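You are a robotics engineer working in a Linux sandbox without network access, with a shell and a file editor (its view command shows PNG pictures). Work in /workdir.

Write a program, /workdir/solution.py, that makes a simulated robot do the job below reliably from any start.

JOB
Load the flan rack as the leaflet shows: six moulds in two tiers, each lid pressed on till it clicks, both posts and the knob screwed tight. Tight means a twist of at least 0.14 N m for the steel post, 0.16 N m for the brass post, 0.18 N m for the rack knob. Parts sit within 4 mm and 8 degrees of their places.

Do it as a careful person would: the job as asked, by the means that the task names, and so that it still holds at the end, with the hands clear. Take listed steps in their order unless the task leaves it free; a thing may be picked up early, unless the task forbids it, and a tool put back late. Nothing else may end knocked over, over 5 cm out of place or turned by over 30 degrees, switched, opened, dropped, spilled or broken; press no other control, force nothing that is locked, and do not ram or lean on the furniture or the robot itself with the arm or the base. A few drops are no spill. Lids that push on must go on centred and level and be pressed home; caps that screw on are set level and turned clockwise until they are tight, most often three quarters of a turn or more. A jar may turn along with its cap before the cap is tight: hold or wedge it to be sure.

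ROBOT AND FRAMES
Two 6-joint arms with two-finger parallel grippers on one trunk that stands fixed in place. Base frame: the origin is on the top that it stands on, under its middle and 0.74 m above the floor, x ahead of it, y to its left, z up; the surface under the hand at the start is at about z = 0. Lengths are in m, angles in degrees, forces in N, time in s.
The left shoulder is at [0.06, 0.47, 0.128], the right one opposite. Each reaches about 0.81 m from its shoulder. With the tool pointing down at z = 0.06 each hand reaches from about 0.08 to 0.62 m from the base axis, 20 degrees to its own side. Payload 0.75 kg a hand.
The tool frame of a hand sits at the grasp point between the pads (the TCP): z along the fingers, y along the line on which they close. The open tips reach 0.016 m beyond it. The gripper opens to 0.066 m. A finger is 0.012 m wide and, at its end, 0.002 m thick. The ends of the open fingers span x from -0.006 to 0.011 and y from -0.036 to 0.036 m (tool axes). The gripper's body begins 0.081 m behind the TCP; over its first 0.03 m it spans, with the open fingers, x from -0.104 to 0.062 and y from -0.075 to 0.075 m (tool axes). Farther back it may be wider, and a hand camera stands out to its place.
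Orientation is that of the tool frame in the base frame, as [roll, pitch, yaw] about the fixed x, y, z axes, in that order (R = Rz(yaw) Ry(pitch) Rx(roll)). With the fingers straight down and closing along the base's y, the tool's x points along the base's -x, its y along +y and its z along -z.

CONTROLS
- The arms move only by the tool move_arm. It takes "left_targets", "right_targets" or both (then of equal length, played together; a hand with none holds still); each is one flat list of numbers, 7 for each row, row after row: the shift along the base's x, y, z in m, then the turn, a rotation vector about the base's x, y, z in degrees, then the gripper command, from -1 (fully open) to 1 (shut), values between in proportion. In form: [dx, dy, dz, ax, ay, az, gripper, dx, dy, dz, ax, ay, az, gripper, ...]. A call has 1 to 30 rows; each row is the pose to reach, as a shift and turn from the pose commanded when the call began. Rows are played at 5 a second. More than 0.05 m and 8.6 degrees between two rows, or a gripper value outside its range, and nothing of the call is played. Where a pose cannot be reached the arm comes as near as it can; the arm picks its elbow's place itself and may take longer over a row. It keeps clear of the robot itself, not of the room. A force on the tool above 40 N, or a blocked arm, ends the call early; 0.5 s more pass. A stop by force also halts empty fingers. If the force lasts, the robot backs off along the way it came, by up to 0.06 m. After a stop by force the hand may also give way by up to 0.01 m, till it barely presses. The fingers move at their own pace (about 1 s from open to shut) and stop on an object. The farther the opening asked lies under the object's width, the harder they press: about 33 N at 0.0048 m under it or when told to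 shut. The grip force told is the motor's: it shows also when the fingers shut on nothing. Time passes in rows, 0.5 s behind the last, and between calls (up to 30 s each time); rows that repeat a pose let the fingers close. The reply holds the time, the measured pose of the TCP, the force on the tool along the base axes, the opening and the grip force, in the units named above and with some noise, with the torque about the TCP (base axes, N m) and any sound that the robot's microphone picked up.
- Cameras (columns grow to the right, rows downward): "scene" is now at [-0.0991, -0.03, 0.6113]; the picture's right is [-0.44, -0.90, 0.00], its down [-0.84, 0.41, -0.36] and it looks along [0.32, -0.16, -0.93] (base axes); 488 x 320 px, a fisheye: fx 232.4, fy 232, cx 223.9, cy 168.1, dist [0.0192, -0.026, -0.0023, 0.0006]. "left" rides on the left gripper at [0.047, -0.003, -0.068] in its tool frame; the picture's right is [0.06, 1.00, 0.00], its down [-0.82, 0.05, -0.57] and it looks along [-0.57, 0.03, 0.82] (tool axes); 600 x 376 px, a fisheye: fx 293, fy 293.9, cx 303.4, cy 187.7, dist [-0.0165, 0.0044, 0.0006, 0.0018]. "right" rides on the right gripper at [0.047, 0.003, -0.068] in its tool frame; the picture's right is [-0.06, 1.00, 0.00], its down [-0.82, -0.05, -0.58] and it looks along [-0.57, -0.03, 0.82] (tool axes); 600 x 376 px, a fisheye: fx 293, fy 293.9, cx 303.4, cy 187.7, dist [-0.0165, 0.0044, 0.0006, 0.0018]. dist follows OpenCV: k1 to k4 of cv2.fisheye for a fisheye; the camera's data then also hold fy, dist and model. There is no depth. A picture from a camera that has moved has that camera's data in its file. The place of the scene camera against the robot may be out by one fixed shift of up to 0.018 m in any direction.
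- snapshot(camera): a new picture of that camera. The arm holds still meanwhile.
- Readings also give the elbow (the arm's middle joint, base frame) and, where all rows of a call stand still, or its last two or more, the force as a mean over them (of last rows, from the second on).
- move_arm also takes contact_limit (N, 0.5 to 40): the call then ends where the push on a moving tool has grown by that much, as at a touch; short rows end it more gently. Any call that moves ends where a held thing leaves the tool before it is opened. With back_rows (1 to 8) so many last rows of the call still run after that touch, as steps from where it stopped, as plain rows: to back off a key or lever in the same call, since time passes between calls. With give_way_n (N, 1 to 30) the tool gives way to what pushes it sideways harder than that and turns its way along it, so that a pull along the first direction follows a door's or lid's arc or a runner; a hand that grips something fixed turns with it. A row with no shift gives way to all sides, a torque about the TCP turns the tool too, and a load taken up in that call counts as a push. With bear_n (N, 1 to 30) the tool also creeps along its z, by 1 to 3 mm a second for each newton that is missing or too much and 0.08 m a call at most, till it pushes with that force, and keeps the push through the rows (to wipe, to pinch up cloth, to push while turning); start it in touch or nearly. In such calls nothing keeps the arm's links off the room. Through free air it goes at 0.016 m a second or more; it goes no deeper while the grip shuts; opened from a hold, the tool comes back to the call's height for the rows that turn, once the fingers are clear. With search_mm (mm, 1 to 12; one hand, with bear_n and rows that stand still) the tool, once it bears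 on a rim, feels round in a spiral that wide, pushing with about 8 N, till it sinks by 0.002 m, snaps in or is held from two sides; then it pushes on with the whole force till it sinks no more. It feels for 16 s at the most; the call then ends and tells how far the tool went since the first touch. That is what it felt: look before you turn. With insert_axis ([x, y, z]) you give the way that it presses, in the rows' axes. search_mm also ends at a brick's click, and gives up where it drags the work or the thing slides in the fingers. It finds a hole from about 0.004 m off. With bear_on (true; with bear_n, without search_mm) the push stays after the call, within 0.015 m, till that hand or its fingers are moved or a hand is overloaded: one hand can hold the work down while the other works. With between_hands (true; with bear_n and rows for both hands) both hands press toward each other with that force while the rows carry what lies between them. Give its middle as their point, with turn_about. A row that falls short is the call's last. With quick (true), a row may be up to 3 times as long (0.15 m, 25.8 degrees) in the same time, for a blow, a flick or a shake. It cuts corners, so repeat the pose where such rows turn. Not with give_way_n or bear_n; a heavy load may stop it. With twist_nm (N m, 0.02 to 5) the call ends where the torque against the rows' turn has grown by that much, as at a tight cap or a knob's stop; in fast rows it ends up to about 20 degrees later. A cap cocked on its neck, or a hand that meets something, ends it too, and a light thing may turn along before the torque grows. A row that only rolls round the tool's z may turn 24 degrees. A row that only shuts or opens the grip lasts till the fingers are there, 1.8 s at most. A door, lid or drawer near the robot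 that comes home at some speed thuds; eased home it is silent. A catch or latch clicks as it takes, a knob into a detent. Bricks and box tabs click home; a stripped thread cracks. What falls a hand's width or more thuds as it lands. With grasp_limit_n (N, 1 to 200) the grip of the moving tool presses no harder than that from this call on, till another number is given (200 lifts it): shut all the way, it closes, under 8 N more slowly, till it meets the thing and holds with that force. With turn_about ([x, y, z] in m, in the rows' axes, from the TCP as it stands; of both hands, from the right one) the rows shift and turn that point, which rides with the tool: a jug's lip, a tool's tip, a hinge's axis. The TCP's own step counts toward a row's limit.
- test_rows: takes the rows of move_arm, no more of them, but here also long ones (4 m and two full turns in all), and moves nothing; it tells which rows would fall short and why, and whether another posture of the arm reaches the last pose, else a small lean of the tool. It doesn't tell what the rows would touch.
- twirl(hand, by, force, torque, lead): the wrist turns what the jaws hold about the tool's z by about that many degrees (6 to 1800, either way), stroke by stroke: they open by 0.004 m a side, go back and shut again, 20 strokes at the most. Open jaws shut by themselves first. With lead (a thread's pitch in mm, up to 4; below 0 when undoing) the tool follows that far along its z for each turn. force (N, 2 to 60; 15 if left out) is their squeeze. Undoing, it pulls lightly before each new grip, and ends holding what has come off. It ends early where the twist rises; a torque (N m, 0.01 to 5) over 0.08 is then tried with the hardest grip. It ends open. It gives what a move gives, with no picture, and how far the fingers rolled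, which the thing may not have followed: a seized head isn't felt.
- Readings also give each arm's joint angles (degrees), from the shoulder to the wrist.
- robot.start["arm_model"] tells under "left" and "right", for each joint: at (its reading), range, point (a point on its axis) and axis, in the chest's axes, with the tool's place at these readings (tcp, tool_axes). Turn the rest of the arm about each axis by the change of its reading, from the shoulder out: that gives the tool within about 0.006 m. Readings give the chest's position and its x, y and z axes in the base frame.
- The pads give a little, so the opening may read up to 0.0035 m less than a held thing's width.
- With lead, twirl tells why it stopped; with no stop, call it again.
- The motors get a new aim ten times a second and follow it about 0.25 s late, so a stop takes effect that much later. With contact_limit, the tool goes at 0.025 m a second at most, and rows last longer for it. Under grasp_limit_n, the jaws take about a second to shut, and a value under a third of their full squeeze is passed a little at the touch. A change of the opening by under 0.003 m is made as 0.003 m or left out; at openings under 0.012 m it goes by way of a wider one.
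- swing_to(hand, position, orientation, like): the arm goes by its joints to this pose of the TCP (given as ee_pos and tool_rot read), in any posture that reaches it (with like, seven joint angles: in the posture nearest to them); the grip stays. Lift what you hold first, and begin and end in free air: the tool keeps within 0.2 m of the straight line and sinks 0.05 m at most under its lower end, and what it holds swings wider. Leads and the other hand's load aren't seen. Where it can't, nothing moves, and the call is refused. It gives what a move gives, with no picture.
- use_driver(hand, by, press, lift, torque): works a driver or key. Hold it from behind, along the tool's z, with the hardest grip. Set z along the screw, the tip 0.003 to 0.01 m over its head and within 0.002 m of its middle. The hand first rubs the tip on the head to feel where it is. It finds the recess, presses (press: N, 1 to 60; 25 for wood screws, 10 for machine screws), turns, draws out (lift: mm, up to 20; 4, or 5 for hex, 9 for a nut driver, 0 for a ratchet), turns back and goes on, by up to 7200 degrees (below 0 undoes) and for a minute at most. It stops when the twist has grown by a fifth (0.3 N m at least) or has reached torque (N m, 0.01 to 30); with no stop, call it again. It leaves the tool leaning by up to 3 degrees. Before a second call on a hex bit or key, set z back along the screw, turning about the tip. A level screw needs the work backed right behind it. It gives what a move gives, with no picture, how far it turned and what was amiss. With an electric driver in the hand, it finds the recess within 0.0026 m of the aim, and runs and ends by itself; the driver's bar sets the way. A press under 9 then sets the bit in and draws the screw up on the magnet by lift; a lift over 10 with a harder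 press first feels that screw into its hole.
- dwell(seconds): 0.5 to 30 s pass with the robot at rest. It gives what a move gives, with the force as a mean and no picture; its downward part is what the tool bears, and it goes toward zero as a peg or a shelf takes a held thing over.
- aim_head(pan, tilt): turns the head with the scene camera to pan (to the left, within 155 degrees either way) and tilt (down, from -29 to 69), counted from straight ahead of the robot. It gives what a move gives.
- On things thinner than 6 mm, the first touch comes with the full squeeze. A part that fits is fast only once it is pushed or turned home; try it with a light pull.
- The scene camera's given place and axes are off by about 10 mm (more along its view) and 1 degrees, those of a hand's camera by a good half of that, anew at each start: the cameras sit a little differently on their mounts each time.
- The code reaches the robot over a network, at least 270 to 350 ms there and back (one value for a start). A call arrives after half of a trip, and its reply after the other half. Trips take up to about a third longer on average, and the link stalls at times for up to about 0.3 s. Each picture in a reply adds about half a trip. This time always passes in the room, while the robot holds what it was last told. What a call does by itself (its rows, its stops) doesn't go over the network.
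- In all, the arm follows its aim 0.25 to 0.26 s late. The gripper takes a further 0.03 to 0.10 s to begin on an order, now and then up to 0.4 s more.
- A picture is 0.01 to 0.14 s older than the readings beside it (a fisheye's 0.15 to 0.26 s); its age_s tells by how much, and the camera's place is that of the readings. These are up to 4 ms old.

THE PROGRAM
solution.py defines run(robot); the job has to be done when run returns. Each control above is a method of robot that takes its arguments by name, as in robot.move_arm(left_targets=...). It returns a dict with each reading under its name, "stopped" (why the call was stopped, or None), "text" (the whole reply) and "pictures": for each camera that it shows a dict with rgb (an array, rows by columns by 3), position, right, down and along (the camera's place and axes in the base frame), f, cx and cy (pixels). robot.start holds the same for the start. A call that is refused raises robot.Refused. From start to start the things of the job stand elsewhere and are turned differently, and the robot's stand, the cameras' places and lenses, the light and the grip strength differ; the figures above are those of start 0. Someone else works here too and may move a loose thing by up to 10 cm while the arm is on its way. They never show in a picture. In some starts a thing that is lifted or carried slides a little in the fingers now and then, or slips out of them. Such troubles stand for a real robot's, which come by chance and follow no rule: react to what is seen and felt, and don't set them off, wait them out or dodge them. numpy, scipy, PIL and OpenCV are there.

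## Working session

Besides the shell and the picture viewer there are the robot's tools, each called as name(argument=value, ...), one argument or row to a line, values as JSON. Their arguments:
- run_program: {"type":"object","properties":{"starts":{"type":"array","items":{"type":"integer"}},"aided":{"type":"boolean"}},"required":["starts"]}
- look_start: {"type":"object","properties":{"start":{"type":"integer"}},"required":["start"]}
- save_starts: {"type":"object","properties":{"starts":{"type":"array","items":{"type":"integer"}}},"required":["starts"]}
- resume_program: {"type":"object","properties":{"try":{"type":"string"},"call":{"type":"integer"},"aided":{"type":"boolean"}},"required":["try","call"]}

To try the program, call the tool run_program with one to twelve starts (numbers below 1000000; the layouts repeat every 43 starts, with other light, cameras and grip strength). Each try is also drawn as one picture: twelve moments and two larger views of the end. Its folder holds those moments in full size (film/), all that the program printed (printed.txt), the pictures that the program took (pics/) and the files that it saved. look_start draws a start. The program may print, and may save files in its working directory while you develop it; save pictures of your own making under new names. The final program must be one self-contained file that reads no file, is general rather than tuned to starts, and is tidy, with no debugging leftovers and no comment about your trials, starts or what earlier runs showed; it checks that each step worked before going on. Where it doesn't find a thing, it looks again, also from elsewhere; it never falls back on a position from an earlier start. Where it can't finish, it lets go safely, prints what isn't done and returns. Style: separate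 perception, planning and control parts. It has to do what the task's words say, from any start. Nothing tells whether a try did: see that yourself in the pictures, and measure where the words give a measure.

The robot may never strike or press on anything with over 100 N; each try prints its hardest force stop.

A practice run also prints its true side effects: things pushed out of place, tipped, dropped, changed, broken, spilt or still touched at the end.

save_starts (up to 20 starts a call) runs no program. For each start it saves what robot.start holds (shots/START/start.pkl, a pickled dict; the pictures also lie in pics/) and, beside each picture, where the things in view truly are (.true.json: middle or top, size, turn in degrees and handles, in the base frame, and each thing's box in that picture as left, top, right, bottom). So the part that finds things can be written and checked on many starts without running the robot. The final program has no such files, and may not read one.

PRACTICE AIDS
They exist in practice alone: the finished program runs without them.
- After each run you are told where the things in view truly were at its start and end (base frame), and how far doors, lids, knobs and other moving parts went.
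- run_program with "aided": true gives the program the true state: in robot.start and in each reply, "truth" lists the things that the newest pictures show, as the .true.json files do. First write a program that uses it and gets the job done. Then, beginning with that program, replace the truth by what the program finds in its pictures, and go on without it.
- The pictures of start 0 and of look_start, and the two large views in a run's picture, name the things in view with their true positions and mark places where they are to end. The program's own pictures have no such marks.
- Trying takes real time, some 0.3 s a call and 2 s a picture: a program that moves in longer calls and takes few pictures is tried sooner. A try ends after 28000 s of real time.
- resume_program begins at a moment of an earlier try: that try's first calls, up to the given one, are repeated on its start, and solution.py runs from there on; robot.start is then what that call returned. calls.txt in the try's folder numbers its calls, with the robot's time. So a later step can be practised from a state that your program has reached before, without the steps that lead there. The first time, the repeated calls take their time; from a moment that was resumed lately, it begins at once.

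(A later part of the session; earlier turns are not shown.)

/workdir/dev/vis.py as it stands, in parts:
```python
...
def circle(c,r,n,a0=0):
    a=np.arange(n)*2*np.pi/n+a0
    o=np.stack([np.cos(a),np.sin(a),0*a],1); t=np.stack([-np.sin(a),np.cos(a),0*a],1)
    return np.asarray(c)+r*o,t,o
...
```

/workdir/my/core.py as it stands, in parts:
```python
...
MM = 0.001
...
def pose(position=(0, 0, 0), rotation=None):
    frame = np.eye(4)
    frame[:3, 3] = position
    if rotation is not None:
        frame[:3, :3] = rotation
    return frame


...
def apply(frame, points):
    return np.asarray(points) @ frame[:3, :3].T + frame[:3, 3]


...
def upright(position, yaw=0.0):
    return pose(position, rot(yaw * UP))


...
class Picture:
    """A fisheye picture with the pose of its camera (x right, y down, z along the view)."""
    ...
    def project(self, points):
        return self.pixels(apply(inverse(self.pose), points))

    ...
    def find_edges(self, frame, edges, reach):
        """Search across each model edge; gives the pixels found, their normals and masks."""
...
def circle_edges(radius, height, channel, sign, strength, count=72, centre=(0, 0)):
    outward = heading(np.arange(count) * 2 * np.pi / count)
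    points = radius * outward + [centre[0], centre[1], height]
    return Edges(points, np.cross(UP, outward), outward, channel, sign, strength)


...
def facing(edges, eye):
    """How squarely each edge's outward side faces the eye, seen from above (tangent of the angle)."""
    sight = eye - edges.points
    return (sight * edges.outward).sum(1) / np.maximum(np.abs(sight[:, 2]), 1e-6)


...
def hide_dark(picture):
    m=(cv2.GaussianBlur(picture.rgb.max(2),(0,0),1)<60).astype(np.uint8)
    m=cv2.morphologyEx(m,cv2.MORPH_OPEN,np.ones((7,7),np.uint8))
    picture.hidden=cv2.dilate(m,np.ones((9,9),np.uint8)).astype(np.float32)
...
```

View /workdir/my/a.png

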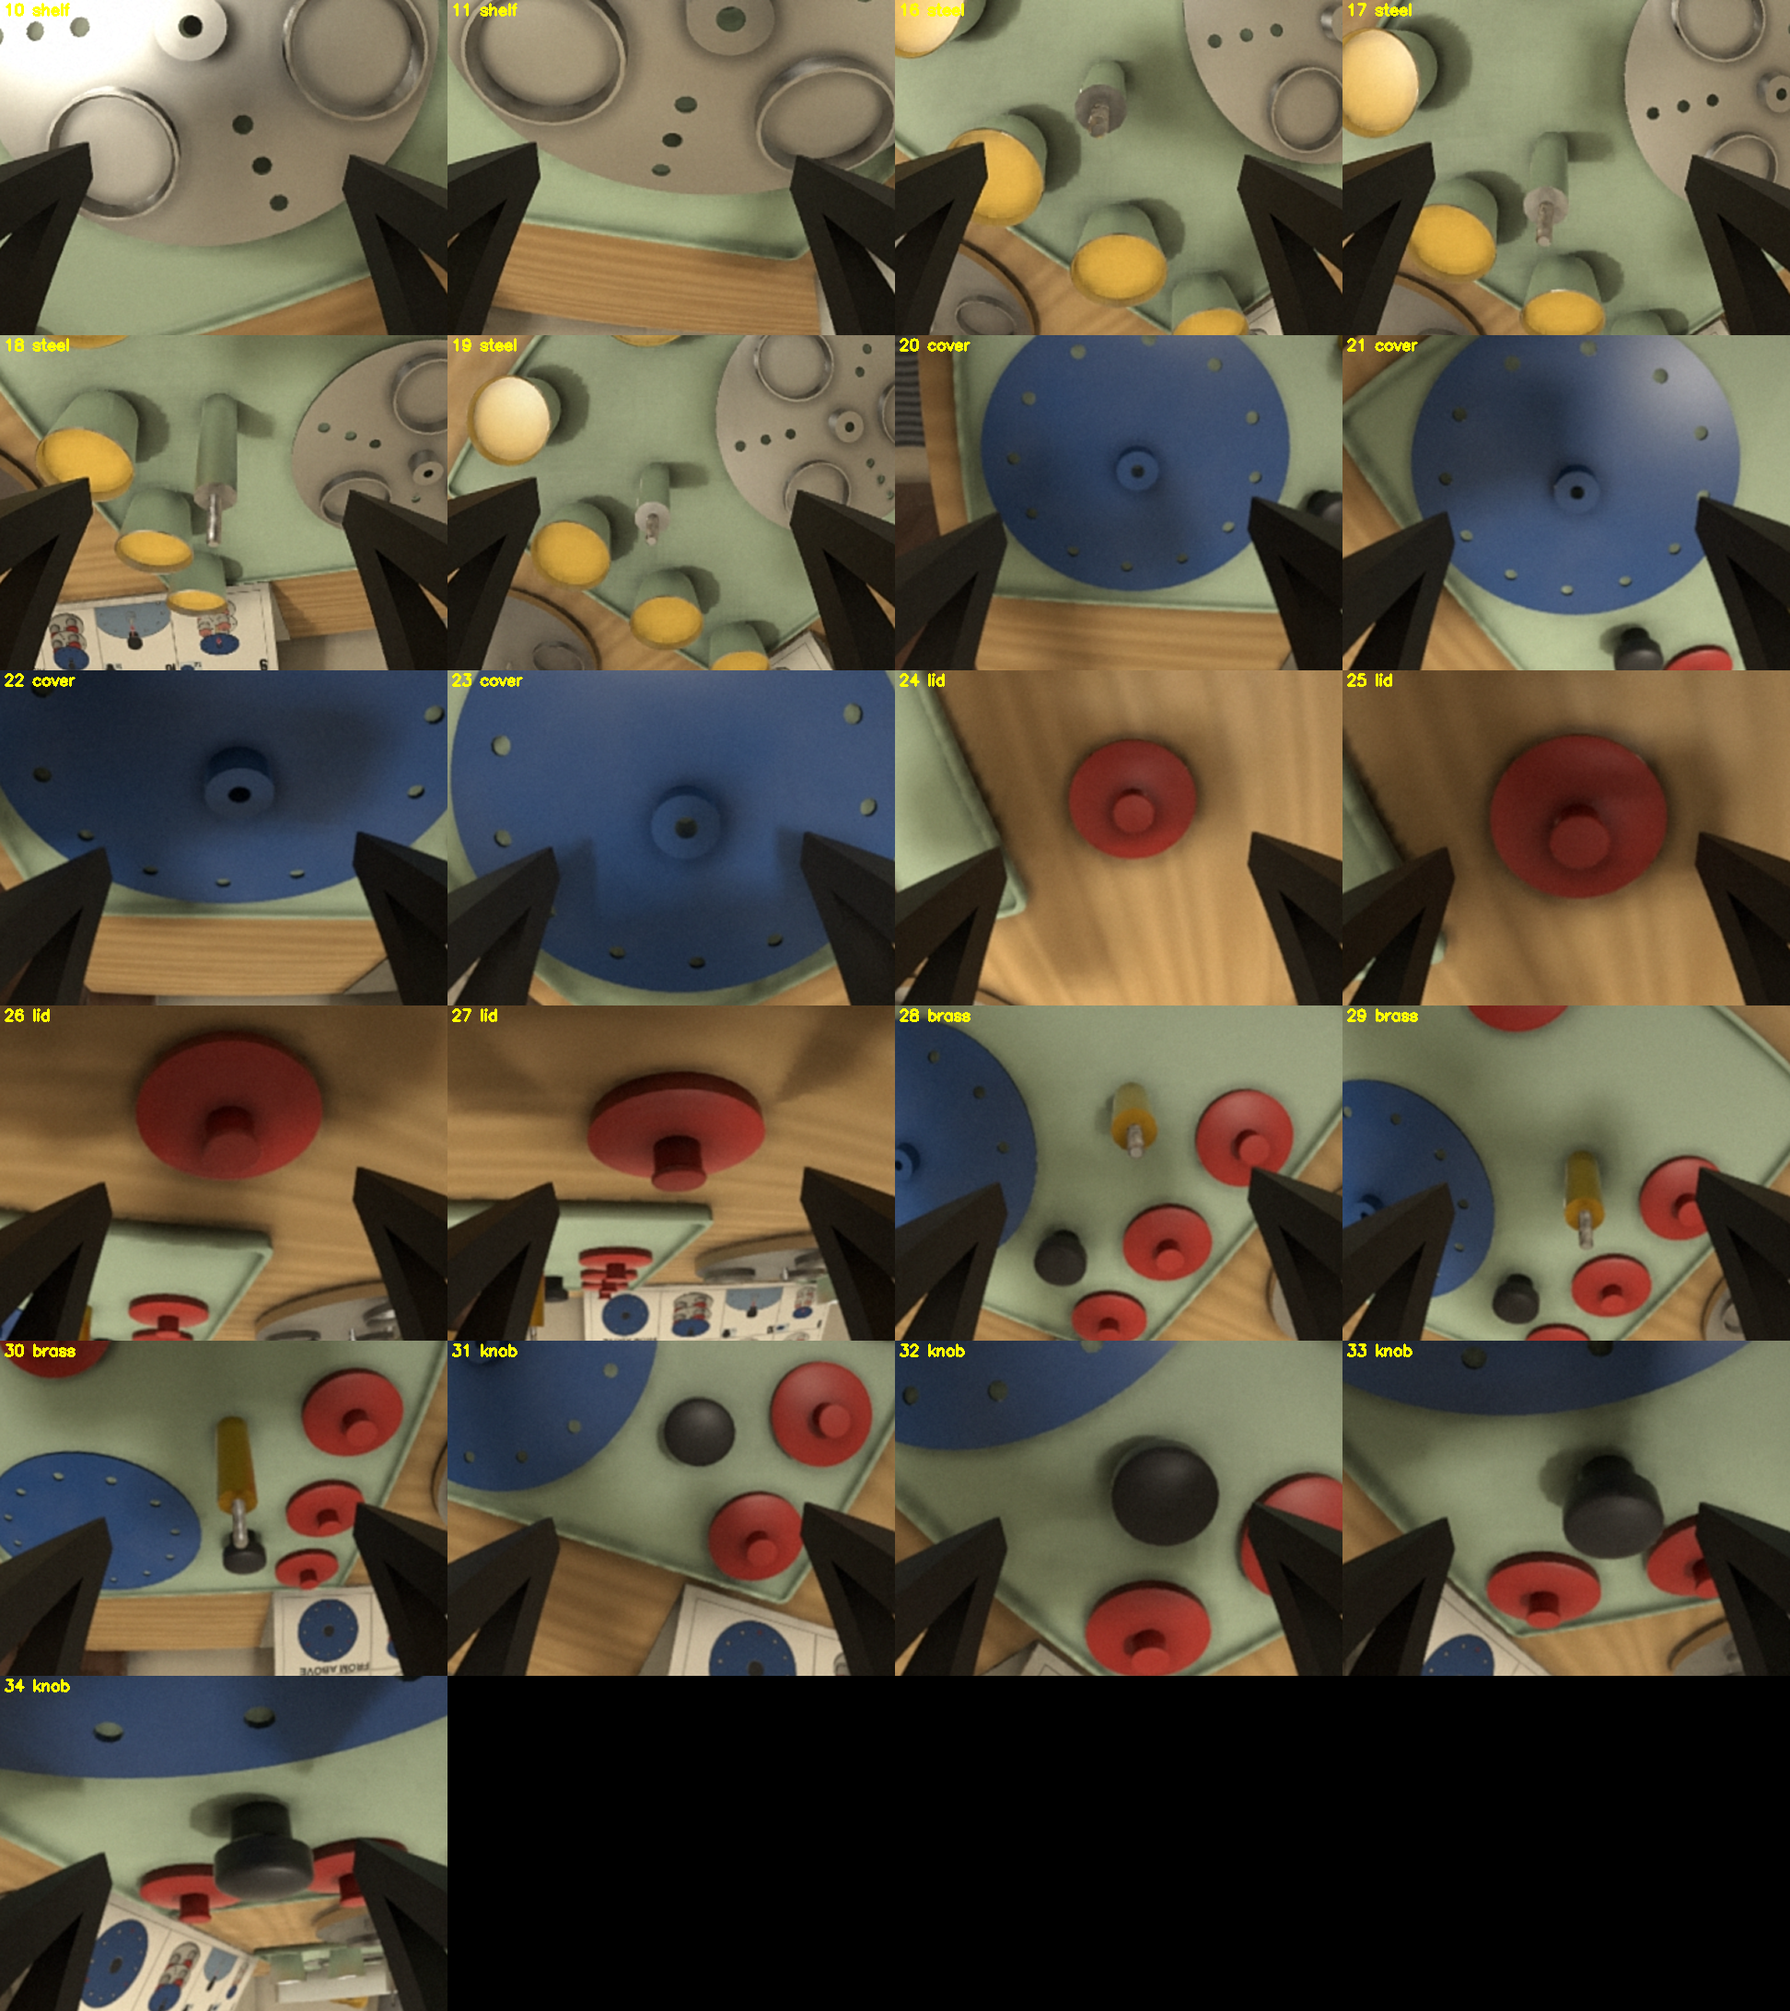

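```bash
cd /workdir && cat > my/dims2.py <<'EOF'
import sys,pickle; sys.path.insert(0,'my')
from core import *
np.set_printoptions(precision=2,suppress=True,linewidth=200,sign=' ')
L=[l for l in pickle.load(open('runs/005_start1/log.pkl','rb')) if l['kind']=='look']
def pic(i):
    p=Picture(L[i]['data']); p.pose=L[i]['pose']; return p
k=1944/1819
def px(x,y):
    x*=k;y*=k; col=int(x//486); row=int(y//364)
    return np.array([(x-486*col+.5)/1.35-.5+120,(y-364*row+.5)/1.35-.5])
def tri(obs,x0):
    r=least_squares(lambda x:np.concatenate([pic(i).project(x)-px(*uv) for i,uv in obs]),x0); return r.x,np.abs(r.fun).max()
for n,o in (('brass stud top',[(28,(1154,1169)),(29,(1612,1264)),(30,(245,1569))]),('brass shoulder',[(28,(1153,1146)),(29,(1610,1234)),(30,(242,1524))])):
    print(n,tri(o,[.3,-.3,.05]))
for n,o in (('steel stud top',[(16,(1118,131)),(17,(1569,244)),(18,(217,550)),(19,(662,549))]),('steel shoulder',[(16,(1119,107)),(17,(1571,209)),(18,(219,503)),(19,(663,523))])):
    print(n,tri(o,[.3,.17,.05]))
print('cover hub',tri([(20,(1156,479)),(21,(1602,499)),(22,(243,806)),(23,(697,840))],[.4,-.4,.02]))
print('shelf hub',tri([(10,(194,27)),(11,(743,19))],[.4,.28,.02]))
EOF
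python my/dims2.py; python - <<'EOF'
import json
t=json.load(open('/workdir/shots/1/pics/000_scene.true.json')) if False else None
import glob
for f in glob.glob('/workdir/shots/1/pics/*.true.json'):
    d=json.load(open(f)); 
    for x in (d if isinstance(d,list) else d.get('things',d)): print(x)
    break
EOF
```

```text
brass stud top (array([ 0.31, -0.3 ,  0.08]), np.float64(0.37201743231713635))
brass shoulder (array([ 0.31, -0.3 ,  0.06]), np.float64(1.7481833127550885))
steel stud top (array([ 0.31,  0.17,  0.1 ]), np.float64(1.250983268823461))
steel shoulder (array([ 0.3 ,  0.17,  0.07]), np.float64(1.689098736661208))
cover hub (array([ 0.41, -0.42,  0.02]), np.float64(1.1719544411684524))
shelf hub (array([ 0.37,  0.29,  0.02]), np.float64(1.0006409042281277))
{'name': 'flan rack base', 'centre': [0.325, -0.072, 0.013], 'size': [0.18, 0.18, 0.026], 'yaw': -98.0, 'tilt': 0, 'foot_top_z': [0.0, 0.026], 'box': [171, 129, 228, 179]}
{'name': 'flan mould', 'centre': [0.15, 0.274, 0.021], 'size': [0.054, 0.054, 0.042], 'yaw': -119.0, 'tilt': 0, 'foot_top_z': [0.0, 0.042], 'box': [88, 219, 111, 240]}
{'name': 'flan mould', 'centre': [0.233, 0.25, 0.027], 'size': [0.054, 0.054, 0.042], 'yaw': -90.0, 'tilt': 0, 'foot_top_z': [0.006, 0.048], 'box': [93, 191, 114, 212]}
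{'name': 'flan mould', 'centre': [0.215, 0.149, 0.027], 'size': [0.054, 0.054, 0.042], 'yaw': 97.0, 'tilt': 0, 'foot_top_z': [0.006, 0.048], 'box': [123, 188, 144, 209]}
{'name': 'flan mould', 'centre': [0.298, 0.1, 0.027], 'size': [0.054, 0.054, 0.042], 'yaw': -90.0, 'tilt': 0, 'foot_top_z': [0.006, 0.048], 'box': [136, 160, 155, 181]}
{'name': 'flan mould', 'centre': [0.384, 0.1, 0.027], 'size': [0.054, 0.054, 0.042], 'yaw': -90.0, 'tilt': 0, 'foot_top_z': [0.006, 0.048], 'box': [133, 139, 152, 158]}
{'name': 'flan mould', 'centre': [0.468, 0.1, 0.027], 'size': [0.054, 0.054, 0.042], 'yaw': -90.0, 'tilt': 0, 'foot_top_z': [0.006, 0.048], 'box': [131, 121, 149, 138]}
{'name': 'rack shelf', 'centre': [0.406, 0.282, 0.013], 'size': [0.18, 0.18, 0.014], 'yaw': -90.0, 'tilt': 0, 'foot_top_z': [0.006, 0.02], 'box': [75, 140, 120, 186]}
{'name': 'rack cover', 'centre': [0.406, -0.422, 0.013], 'size': [0.18, 0.18, 0.014], 'yaw': -90.0, 'tilt': 0, 'foot_top_z': [0.006, 0.02], 'box': [262, 94, 310, 132]}
{'name': 'mould lid', 'centre': [0.233, -0.48, 0.017], 'size': [0.06, 0.06, 0.021], 'yaw': -90.0, 'tilt': 0, 'foot_top_z': [0.006, 0.027], 'box': [313, 137, 330, 152]}
{'name': 'mould lid', 'centre': [0.233, -0.39, 0.017], 'size': [0.06, 0.06, 0.021], 'yaw': -90.0, 'tilt': 0, 'foot_top_z': [0.006, 0.027], 'box': [291, 143, 309, 159]}
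{'name': 'mould lid', 'centre': [0.118, -0.235, 0.011], 'size': [0.06, 0.06, 0.021], 'yaw': 148.0, 'tilt': 0, 'foot_top_z': [0.0, 0.021], 'box': [261, 186, 282, 207]}
{'name': 'mould lid', 'centre': [0.298, -0.24, 0.017], 'size': [0.06, 0.06, 0.021], 'yaw': -90.0, 'tilt': 0, 'foot_top_z': [0.006, 0.027], 'box': [242, 138, 260, 154]}
{'name': 'mould lid', 'centre': [0.384, -0.24, 0.017], 'size': [0.06, 0.06, 0.021], 'yaw': -90.0, 'tilt': 0, 'foot_top_z': [0.006, 0.027], 'box': [234, 119, 251, 134]}
{'name': 'mould lid', 'centre': [0.468, -0.24, 0.017], 'size': [0.06, 0.06, 0.021], 'yaw': -90.0, 'tilt': 0, 'foot_top_z': [0.006, 0.027], 'box': [226, 103, 243, 117]}
{'name': 'steel post', 'centre': [0.312, 0.168, 0.052], 'size': [0.019, 0.019, 0.092], 'yaw': -90.0, 'tilt': 0, 'foot_top_z': [0.006, 0.098], 'box': [117, 161, 131, 179]}
```

```bash
cd /workdir && sed -i 's/precision=2/precision=4/' my/dims2.py && cat >> my/dims2.py <<'EOF'
def multi(name,idx,c,circ,zref):
    P=[pic(i) for i in idx]
    x0=np.r_[np.array([k[:2] for k in circ],float).ravel(),np.zeros(3*len(P))]; x=x0.copy(); n=2*len(circ)
    def edges(x,j,k):
        fr=upright(c+x[n+3*j:n+3*j+3]*MM); e=circle_edges(x[2*k]*MM,x[2*k+1]*MM,'colour',1,.02,60); return fr,e
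    for reach in (4,3,3,2,2,2):
        M=[]
        for j,p in enumerate(P):
            hide_dark(p) if name not in('cover',) else None
            for k,(r,z,mode) in enumerate(circ):
                fr,e=edges(x,j,k); f=facing(e,p.pose[:3,3]-fr[:3,3])
                keep={0:f>-99,-1:f<0,1:f>0,2:f>.25,3:f>.7}[mode]
                fo,no,good,vis=p.find_edges(fr,e,reach); M.append((j,k,fo,no,good&keep))
        def res(x):
            o=[((P[j].project(apply(edges(x,j,k)[0],edges(x,j,k)[1].points))-fo)*no).sum(1)[g] for j,k,fo,no,g in M]
            S=x[n:].reshape(-1,3)
            return np.concatenate(o+[((S-S.mean(0)*[1,1,0])/[.5,.5,.5]).ravel()*.3,(x[:n]-x0[:n])/30,[(x[2*zref+1]-x0[2*zref+1])*(10 if name in('cover','shelf') else 0)]])
        x=least_squares(res,x,loss='soft_l1',f_scale=.3).x
    print(name,x[:n].reshape(-1,2).round(1).tolist(),'shift',x[n:].reshape(-1,3).round(1).tolist())
    ims=[]
    for j in (0,len(P)-1):
        p=P[j]; ctr=p.project(c+[0,0,circ[0][1]*MM*.75]).round().astype(int); w=55
        im=cv2.resize(cv2.getRectSubPix(p.rgb[...,::-1].copy(),(2*w+1,2*w+1),tuple(map(float,ctr))),None,fx=5,fy=5,interpolation=cv2.INTER_CUBIC).clip(0,255)
        im=(255*(im/255)**.7).astype(np.uint8)
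        for k in range(len(circ)):
            fr,e=edges(x,j,k)
            for u in (p.project(apply(fr,e.points))-ctr+w+.5)*5-.5: cv2.circle(im,tuple(u.round().astype(int)),0,(255,255,0),1)
        ims.append(im)
    return np.vstack(ims)
b=tri([(28,(1154,1169)),(29,(1612,1264)),(30,(245,1569))],[.3,-.3,.05])[0]
ch=tri([(20,(1156,479)),(21,(1602,499)),(22,(243,806)),(23,(697,840))],[.4,-.4,.02])[0]
sh=tri([(10,(194,27)),(11,(743,19))],[.4,.28,.02])[0]
o=[multi('brass',[28,29,30],np.r_[b[:2],.006],[(9.5,54,-1),(3,77,-1),(9.5,0,2)],0),
multi('cover',[20,21,23,22],np.r_[ch[:2],.006],[(10,14,0),(3.3,14,0),(90,2,-1)],2),
multi('shelf',[10,11],np.r_[sh[:2],.006],[(10,14,0),(3.3,14,0),(90,2,-1)],2)]
cv2.imwrite('my/a.png',np.hstack(o))
EOF
python my/dims2.py
```

```text
brass stud top (array([ 0.3115, -0.3044,  0.084 ]), np.float64(0.37201743231713635))
brass shoulder (array([ 0.3116, -0.3041,  0.0591]), np.float64(1.7481833127550885))
steel stud top (array([ 0.3058,  0.1688,  0.0959]), np.float64(1.250983268823461))
steel shoulder (array([ 0.3045,  0.1695,  0.0729]), np.float64(1.689098736661208))
cover hub (array([ 0.4069, -0.4183,  0.0185]), np.float64(1.1719544411684524))
shelf hub (array([ 0.3695,  0.2884,  0.0196]), np.float64(1.0006409042281277))
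brass [[9.2, 54.4], [1.9, 78.4], [9.0, -3.2]] shift [[0.2, 0.3, 0.1], [0.6, 0.3, 0.3], [0.2, -0.3, -0.6]]
cover [[11.0, 13.1], [3.5, 13.3], [89.6, 2.0]] shift [[0.2, 0.6, -0.1], [0.2, 0.6, 0.2], [-0.3, -0.1, -0.3], [-0.4, -0.5, 0.3]]
shelf [[10.9, 15.1], [3.6, 15.3], [90.9, 2.0]] shift [[0.1, -0.4, -0.2], [-0.8, -0.4, 0.1]]
```

View /workdir/my/a.png

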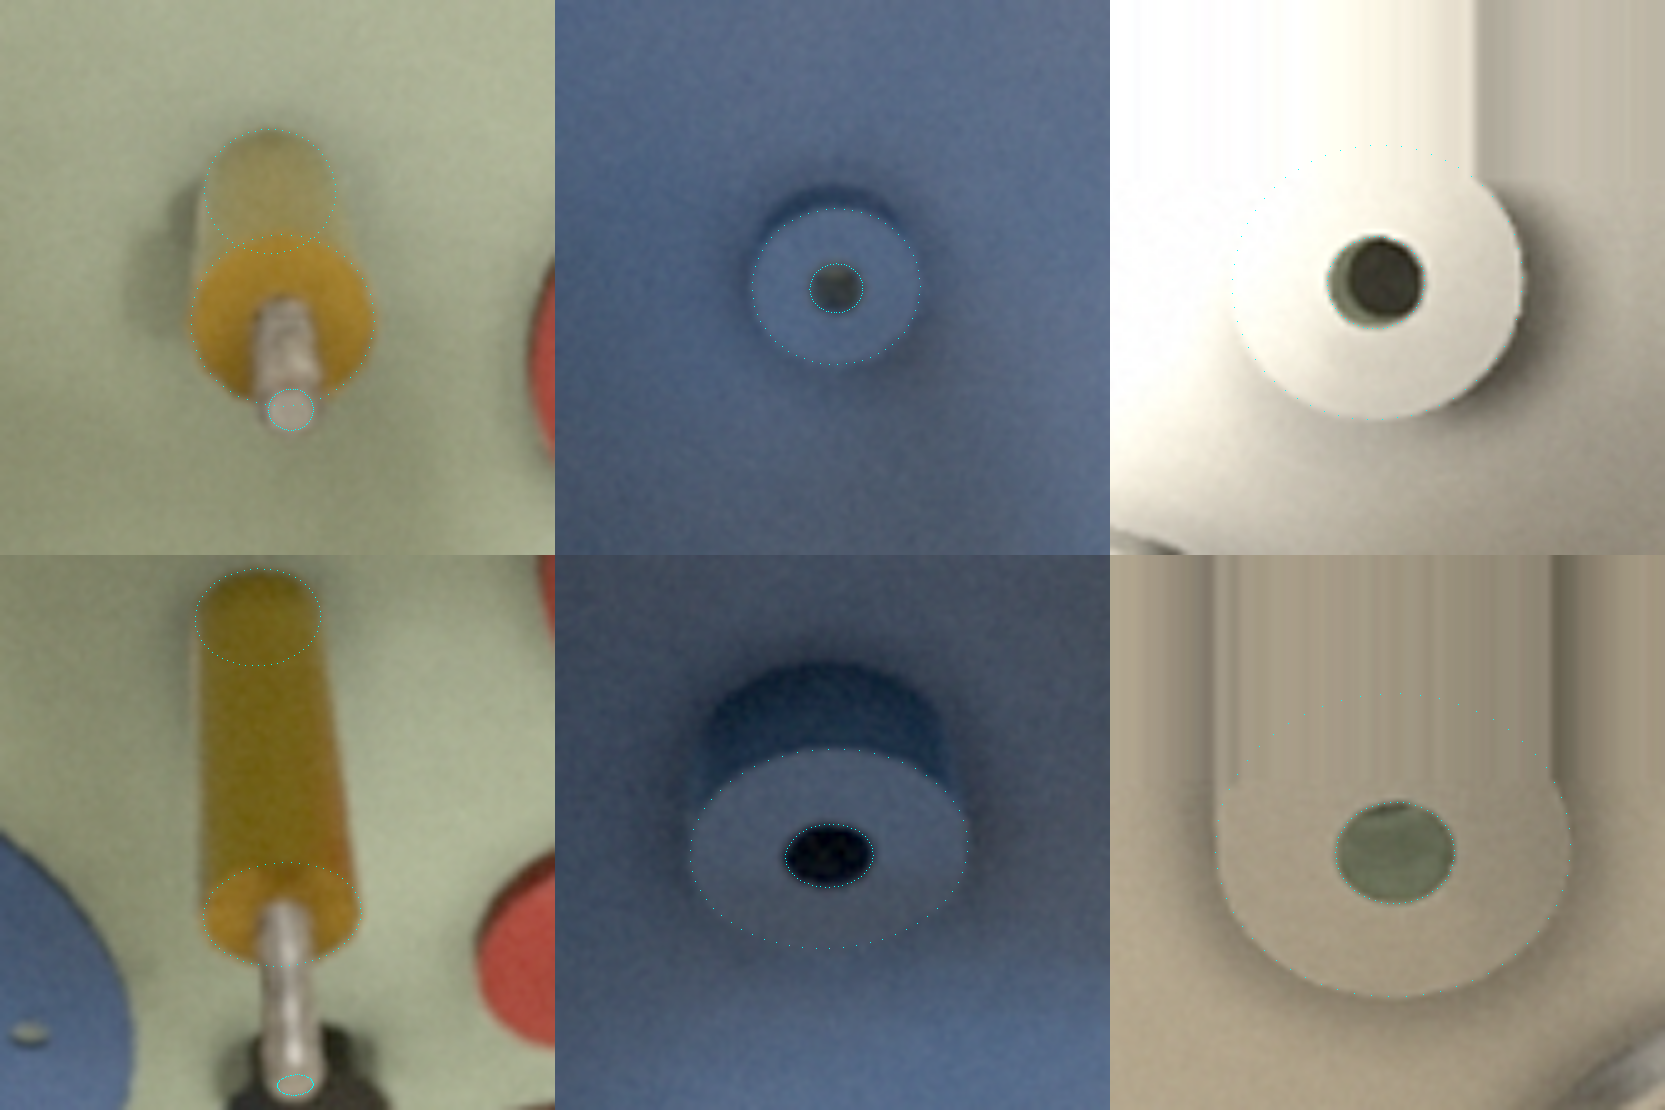

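```bash
cd /workdir
tail -3 runs/005_start1/calls.txt; python - <<'EOF'
import pickle,numpy as np,json,glob
s=pickle.load(open('/workdir/shots/1/start.pkl','rb'))
print(s.keys()); 
for k,v in s['arm_model']['right'].items(): print(k,v)
for i in range(20):
    d=json.load(open(f'/workdir/shots/{i}/pics/000_scene.true.json'))
    d=d if isinstance(d,list) else d['things']
    b=[x['centre'] for x in d if x['name']=='flan rack base']
    if b: b=b[0]; print(i,b,'R %.3f L %.3f'%(np.hypot(b[0]-.06,b[1]+.47),np.hypot(b[0]-.06,b[1]-.47)), sorted({x['name'] for x in d}-{'flan mould','mould lid','flan rack base','rack shelf','rack cover','steel post'}))
EOF
cat my/stiff.py; cat runs/005_start1/printed.txt | head -40
```

```text
150 251.2 s move_arm
151 251.5 s snapshot
152 255.1 s move_arm
dict_keys(['stopped', 'text', 't', 'left_ee_pos', 'left_tool_rot', 'left_contact_force', 'left_wrist_torque', 'left_finger_gap', 'left_grip_force', 'left_joint angles', 'left_elbow', 'right_ee_pos', 'right_tool_rot', 'right_contact_force', 'right_wrist_torque', 'right_finger_gap', 'right_grip_force', 'right_joint angles', 'right_elbow', 'chest position', 'chest axes', 'head pan, tilt', 'pictures', 'arm_model'])
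at [19.12, -16.92, 0.0, 95.41, -0.03, 102.45, 18.87]
range [[-175.0, 175.0], [-104.0, 70.0], [0.0, 0.0], [2.0, 178.0], [-175.0, 175.0], [-105.0, 126.0], [-175.0, 175.0]]
point [[0.06, -0.47, -0.048], [0.06, -0.47, 0.0], [0.06, -0.47, 0.0], [0.0313, -0.4799, 0.3044], [0.2165, -0.4157, 0.3443], [0.3091, -0.3837, 0.3643], [0.3075, -0.3843, 0.2595]]
axis [[0.0, 0.0, 1.0], [-0.3276, 0.9448, 0.0], [0.0, 0.0, 0.0], [-0.3276, 0.9448, 0.0], [0.9258, 0.321, 0.1996], [-0.3275, 0.9449, -0.0006], [-0.0153, -0.0059, -0.9999]]
slides [False, False, False, False, False, False, False]
tcp [0.3061, -0.3848, 0.1645]
tool_axes [[-0.9999, -0.0034, 0.0145], [-0.0035, 1.0, -0.0059], [-0.0145, -0.0059, -0.9999]]
0 [0.331, -0.063, 0.013] R 0.489 L 0.598 []
1 [0.325, -0.072, 0.013] R 0.478 L 0.603 []
2 [0.293, -0.055, 0.013] R 0.476 L 0.574 []
3 [0.379, -0.065, 0.013] R 0.516 L 0.623 []
4 [0.322, -0.122, 0.013] R 0.436 L 0.647 []
5 [0.273, -0.067, 0.013] R 0.456 L 0.578 []
6 [0.351, -0.064, 0.013] R 0.500 L 0.608 []
7 [0.248, -0.065, 0.013] R 0.447 L 0.567 []
8 [0.287, -0.082, 0.013] R 0.450 L 0.597 []
9 [0.227, -0.129, 0.013] R 0.380 L 0.622 []
10 [0.291, -0.072, 0.013] R 0.460 L 0.589 []
11 [0.295, -0.072, 0.013] R 0.462 L 0.591 []
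12 [0.257, -0.118, 0.013] R 0.403 L 0.620 []
13 [0.303, -0.081, 0.013] R 0.459 L 0.602 []
14 [0.374, -0.065, 0.013] R 0.512 L 0.620 []
15 [0.296, -0.062, 0.013] R 0.471 L 0.582 []
16 [0.324, -0.065, 0.013] R 0.483 L 0.597 []
17 [0.315, -0.076, 0.013] R 0.469 L 0.603 []
18 [0.269, -0.071, 0.013] R 0.450 L 0.580 []
19 [0.287, -0.087, 0.013] R 0.445 L 0.601 []
import sys,pickle; sys.path.insert(0,'dev')
from kin import *
np.set_printoptions(precision=3,suppress=True,linewidth=200,sign=' ')
for run in sys.argv[1:]:
  L=pickle.load(open(run+'/log.pkl','rb'))
  for h in ('right',):
    K=Kin(L[0]['r'],h); rows=[]; qp=None
    for l in L:
        if l['kind'] in('go','swing') and l['h']==h:
            if l.get('g',-1)!=-1: break
            r=l['r']; q=qread(r,h); p=np.array(r[h+'_ee_pos']); R=R_of(r[h+'_tool_rot'])
            qc=K.ik(l['p'],l['R'],q); qr=K.ik(p,R,q); J=K.jac(qr)
            tau=J.T@np.r_[r[h+'_contact_force'],r[h+'_wrist_torque']]
            _,_,pts,axs=K.chain(qr)
            lev=lambda P:np.cross(axs,P-pts)@np.array([0,0,-1.])
            if qp is not None: rows.append((np.degrees(qr-qc),tau,lev(pts[2]),lev(pts[4]),lev(p),np.degrees(qr-qp)))
            qp=qr
    E,T,A,B,C,DQ=map(np.array,zip(*rows))
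    for j in range(6):
        X=np.c_[T[:,j],np.ones(len(E))]
        c=np.linalg.lstsq(X,E[:,j],rcond=None)[0]; res=(E[:,j]-X@c).std()
        X2=np.c_[T[:,j],C[:,j]-0.0]
        c2=np.linalg.lstsq(X2,E[:,j],rcond=None)[0]; res2=(E[:,j]-X2@c2).std()
        m=np.abs(DQ[:,j])>0.5
        X3=np.c_[-np.sign(DQ[m,j]),np.ones(m.sum())]; c3=np.linalg.lstsq(X3,E[m,j],rcond=None)[0]
        print(run[-1],j,'deg/Nm,const',c,round(res,3),'| deg/Nm, deg/m',c2,round(res2,3),'| f,c',c3,(E[m,j]-X3@c3).std().round(3),'lever',C[:,j].mean().round(3))
fingers 0.9891304347826086 [-0.0065  0.0001  0.0005 -0.015   0.0046 -0.0038]
0 0.83 [0.1  0.09 0.16 2.41 2.93 1.45]
1 0.75 [0.09 0.09 0.13 2.7  3.86 1.71]
2 0.74 [0.08 0.09 0.19 2.88 3.4  1.44]
3 0.81 [0.09 0.08 0.14 2.73 3.61 1.44]
4 0.82 [0.13 0.13 0.18 3.04 2.5  2.45]
offsets [-0.01 -0.84  1.12  0.64  0.14 -2.58] mount [-0.28 -0.1  -0.01] [0.03 0.17 0.06] plate [-6.72 -0.42  0.72] rms 1.26
fingers 1.0 [-0.0013  0.0001  0.0012 -0.0061  0.0015  0.0048]
0 0.78 [0.08 0.08 0.14 2.55 2.9  1.74]
1 0.81 [0.06 0.07 0.13 2.4  1.99 1.28]
2 0.79 [0.08 0.06 0.13 2.08 2.51 1.28]
3 0.82 [0.07 0.07 0.1  2.95 3.42 1.82]
4 0.79 [0.1  0.09 0.13 1.98 2.34 1.73]
offsets [-0.01  0.25 -0.17  1.39 -0.07 -2.92] mount [-0.09 -0.03  0.07] [-0.04 -0.09 -0.01] plate [-2.5   3.3   0.35] rms 0.58
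hover [-0.79 -0.75  2.09]
  settle 5 [ 0.31  0.24 -0.53] [ 0.12 -0.17 -0.15]
 down [-1.5   0.9  -0.79]
  settle 5 [-1.5 -0.5 -0.5] [-0.2   0.39 -0.05]
 down [0.6  1.02 1.08]
  settle 5 [-0.8  -0.38 -1.11] [-0.23  0.29  0.18]
  dwell [-1.01 -1.18 -1.01]
  dwell [-1.01 -1.38 -1.11]
hover [ 0.56 -0.08 -0.48]
  settle 4 [-0.14  0.13  0.46] [ 0.01  0.12 -0.07]
 down [-1.25  0.38  0.57]
  settle 5 [ 0.65  0.38 -0.34] [ 0.11 -0.04 -0.1 ]
 down [-0.57  0.2  -1.63]
  settle 5 [ 0.03 -0.9  -1.14] [-0.2   0.13  0.23]
  dwell [ 0.23 -0.79 -0.54]
  dwell [ 0.53 -0.69 -0.04]
hover [ 1.64 -0.84  1.01]
  settle 5 [ 0.23 -1.64 -0.6 ] [-0.38  0.1  -0.37]
 down [-0.02  1.53  1.34]
  settle 5 [-0.82 -0.76  0.34] [-0.06  0.13 -0.09]
 down [0.05 0.36 0.93]
  settle 5 [1.17 1.07 0.44] [ 0.25 -0.06 -0.16]
  dwell [ 0.76  0.56 -0.36]
  dwell [ 0.77  0.26 -1.26]
```

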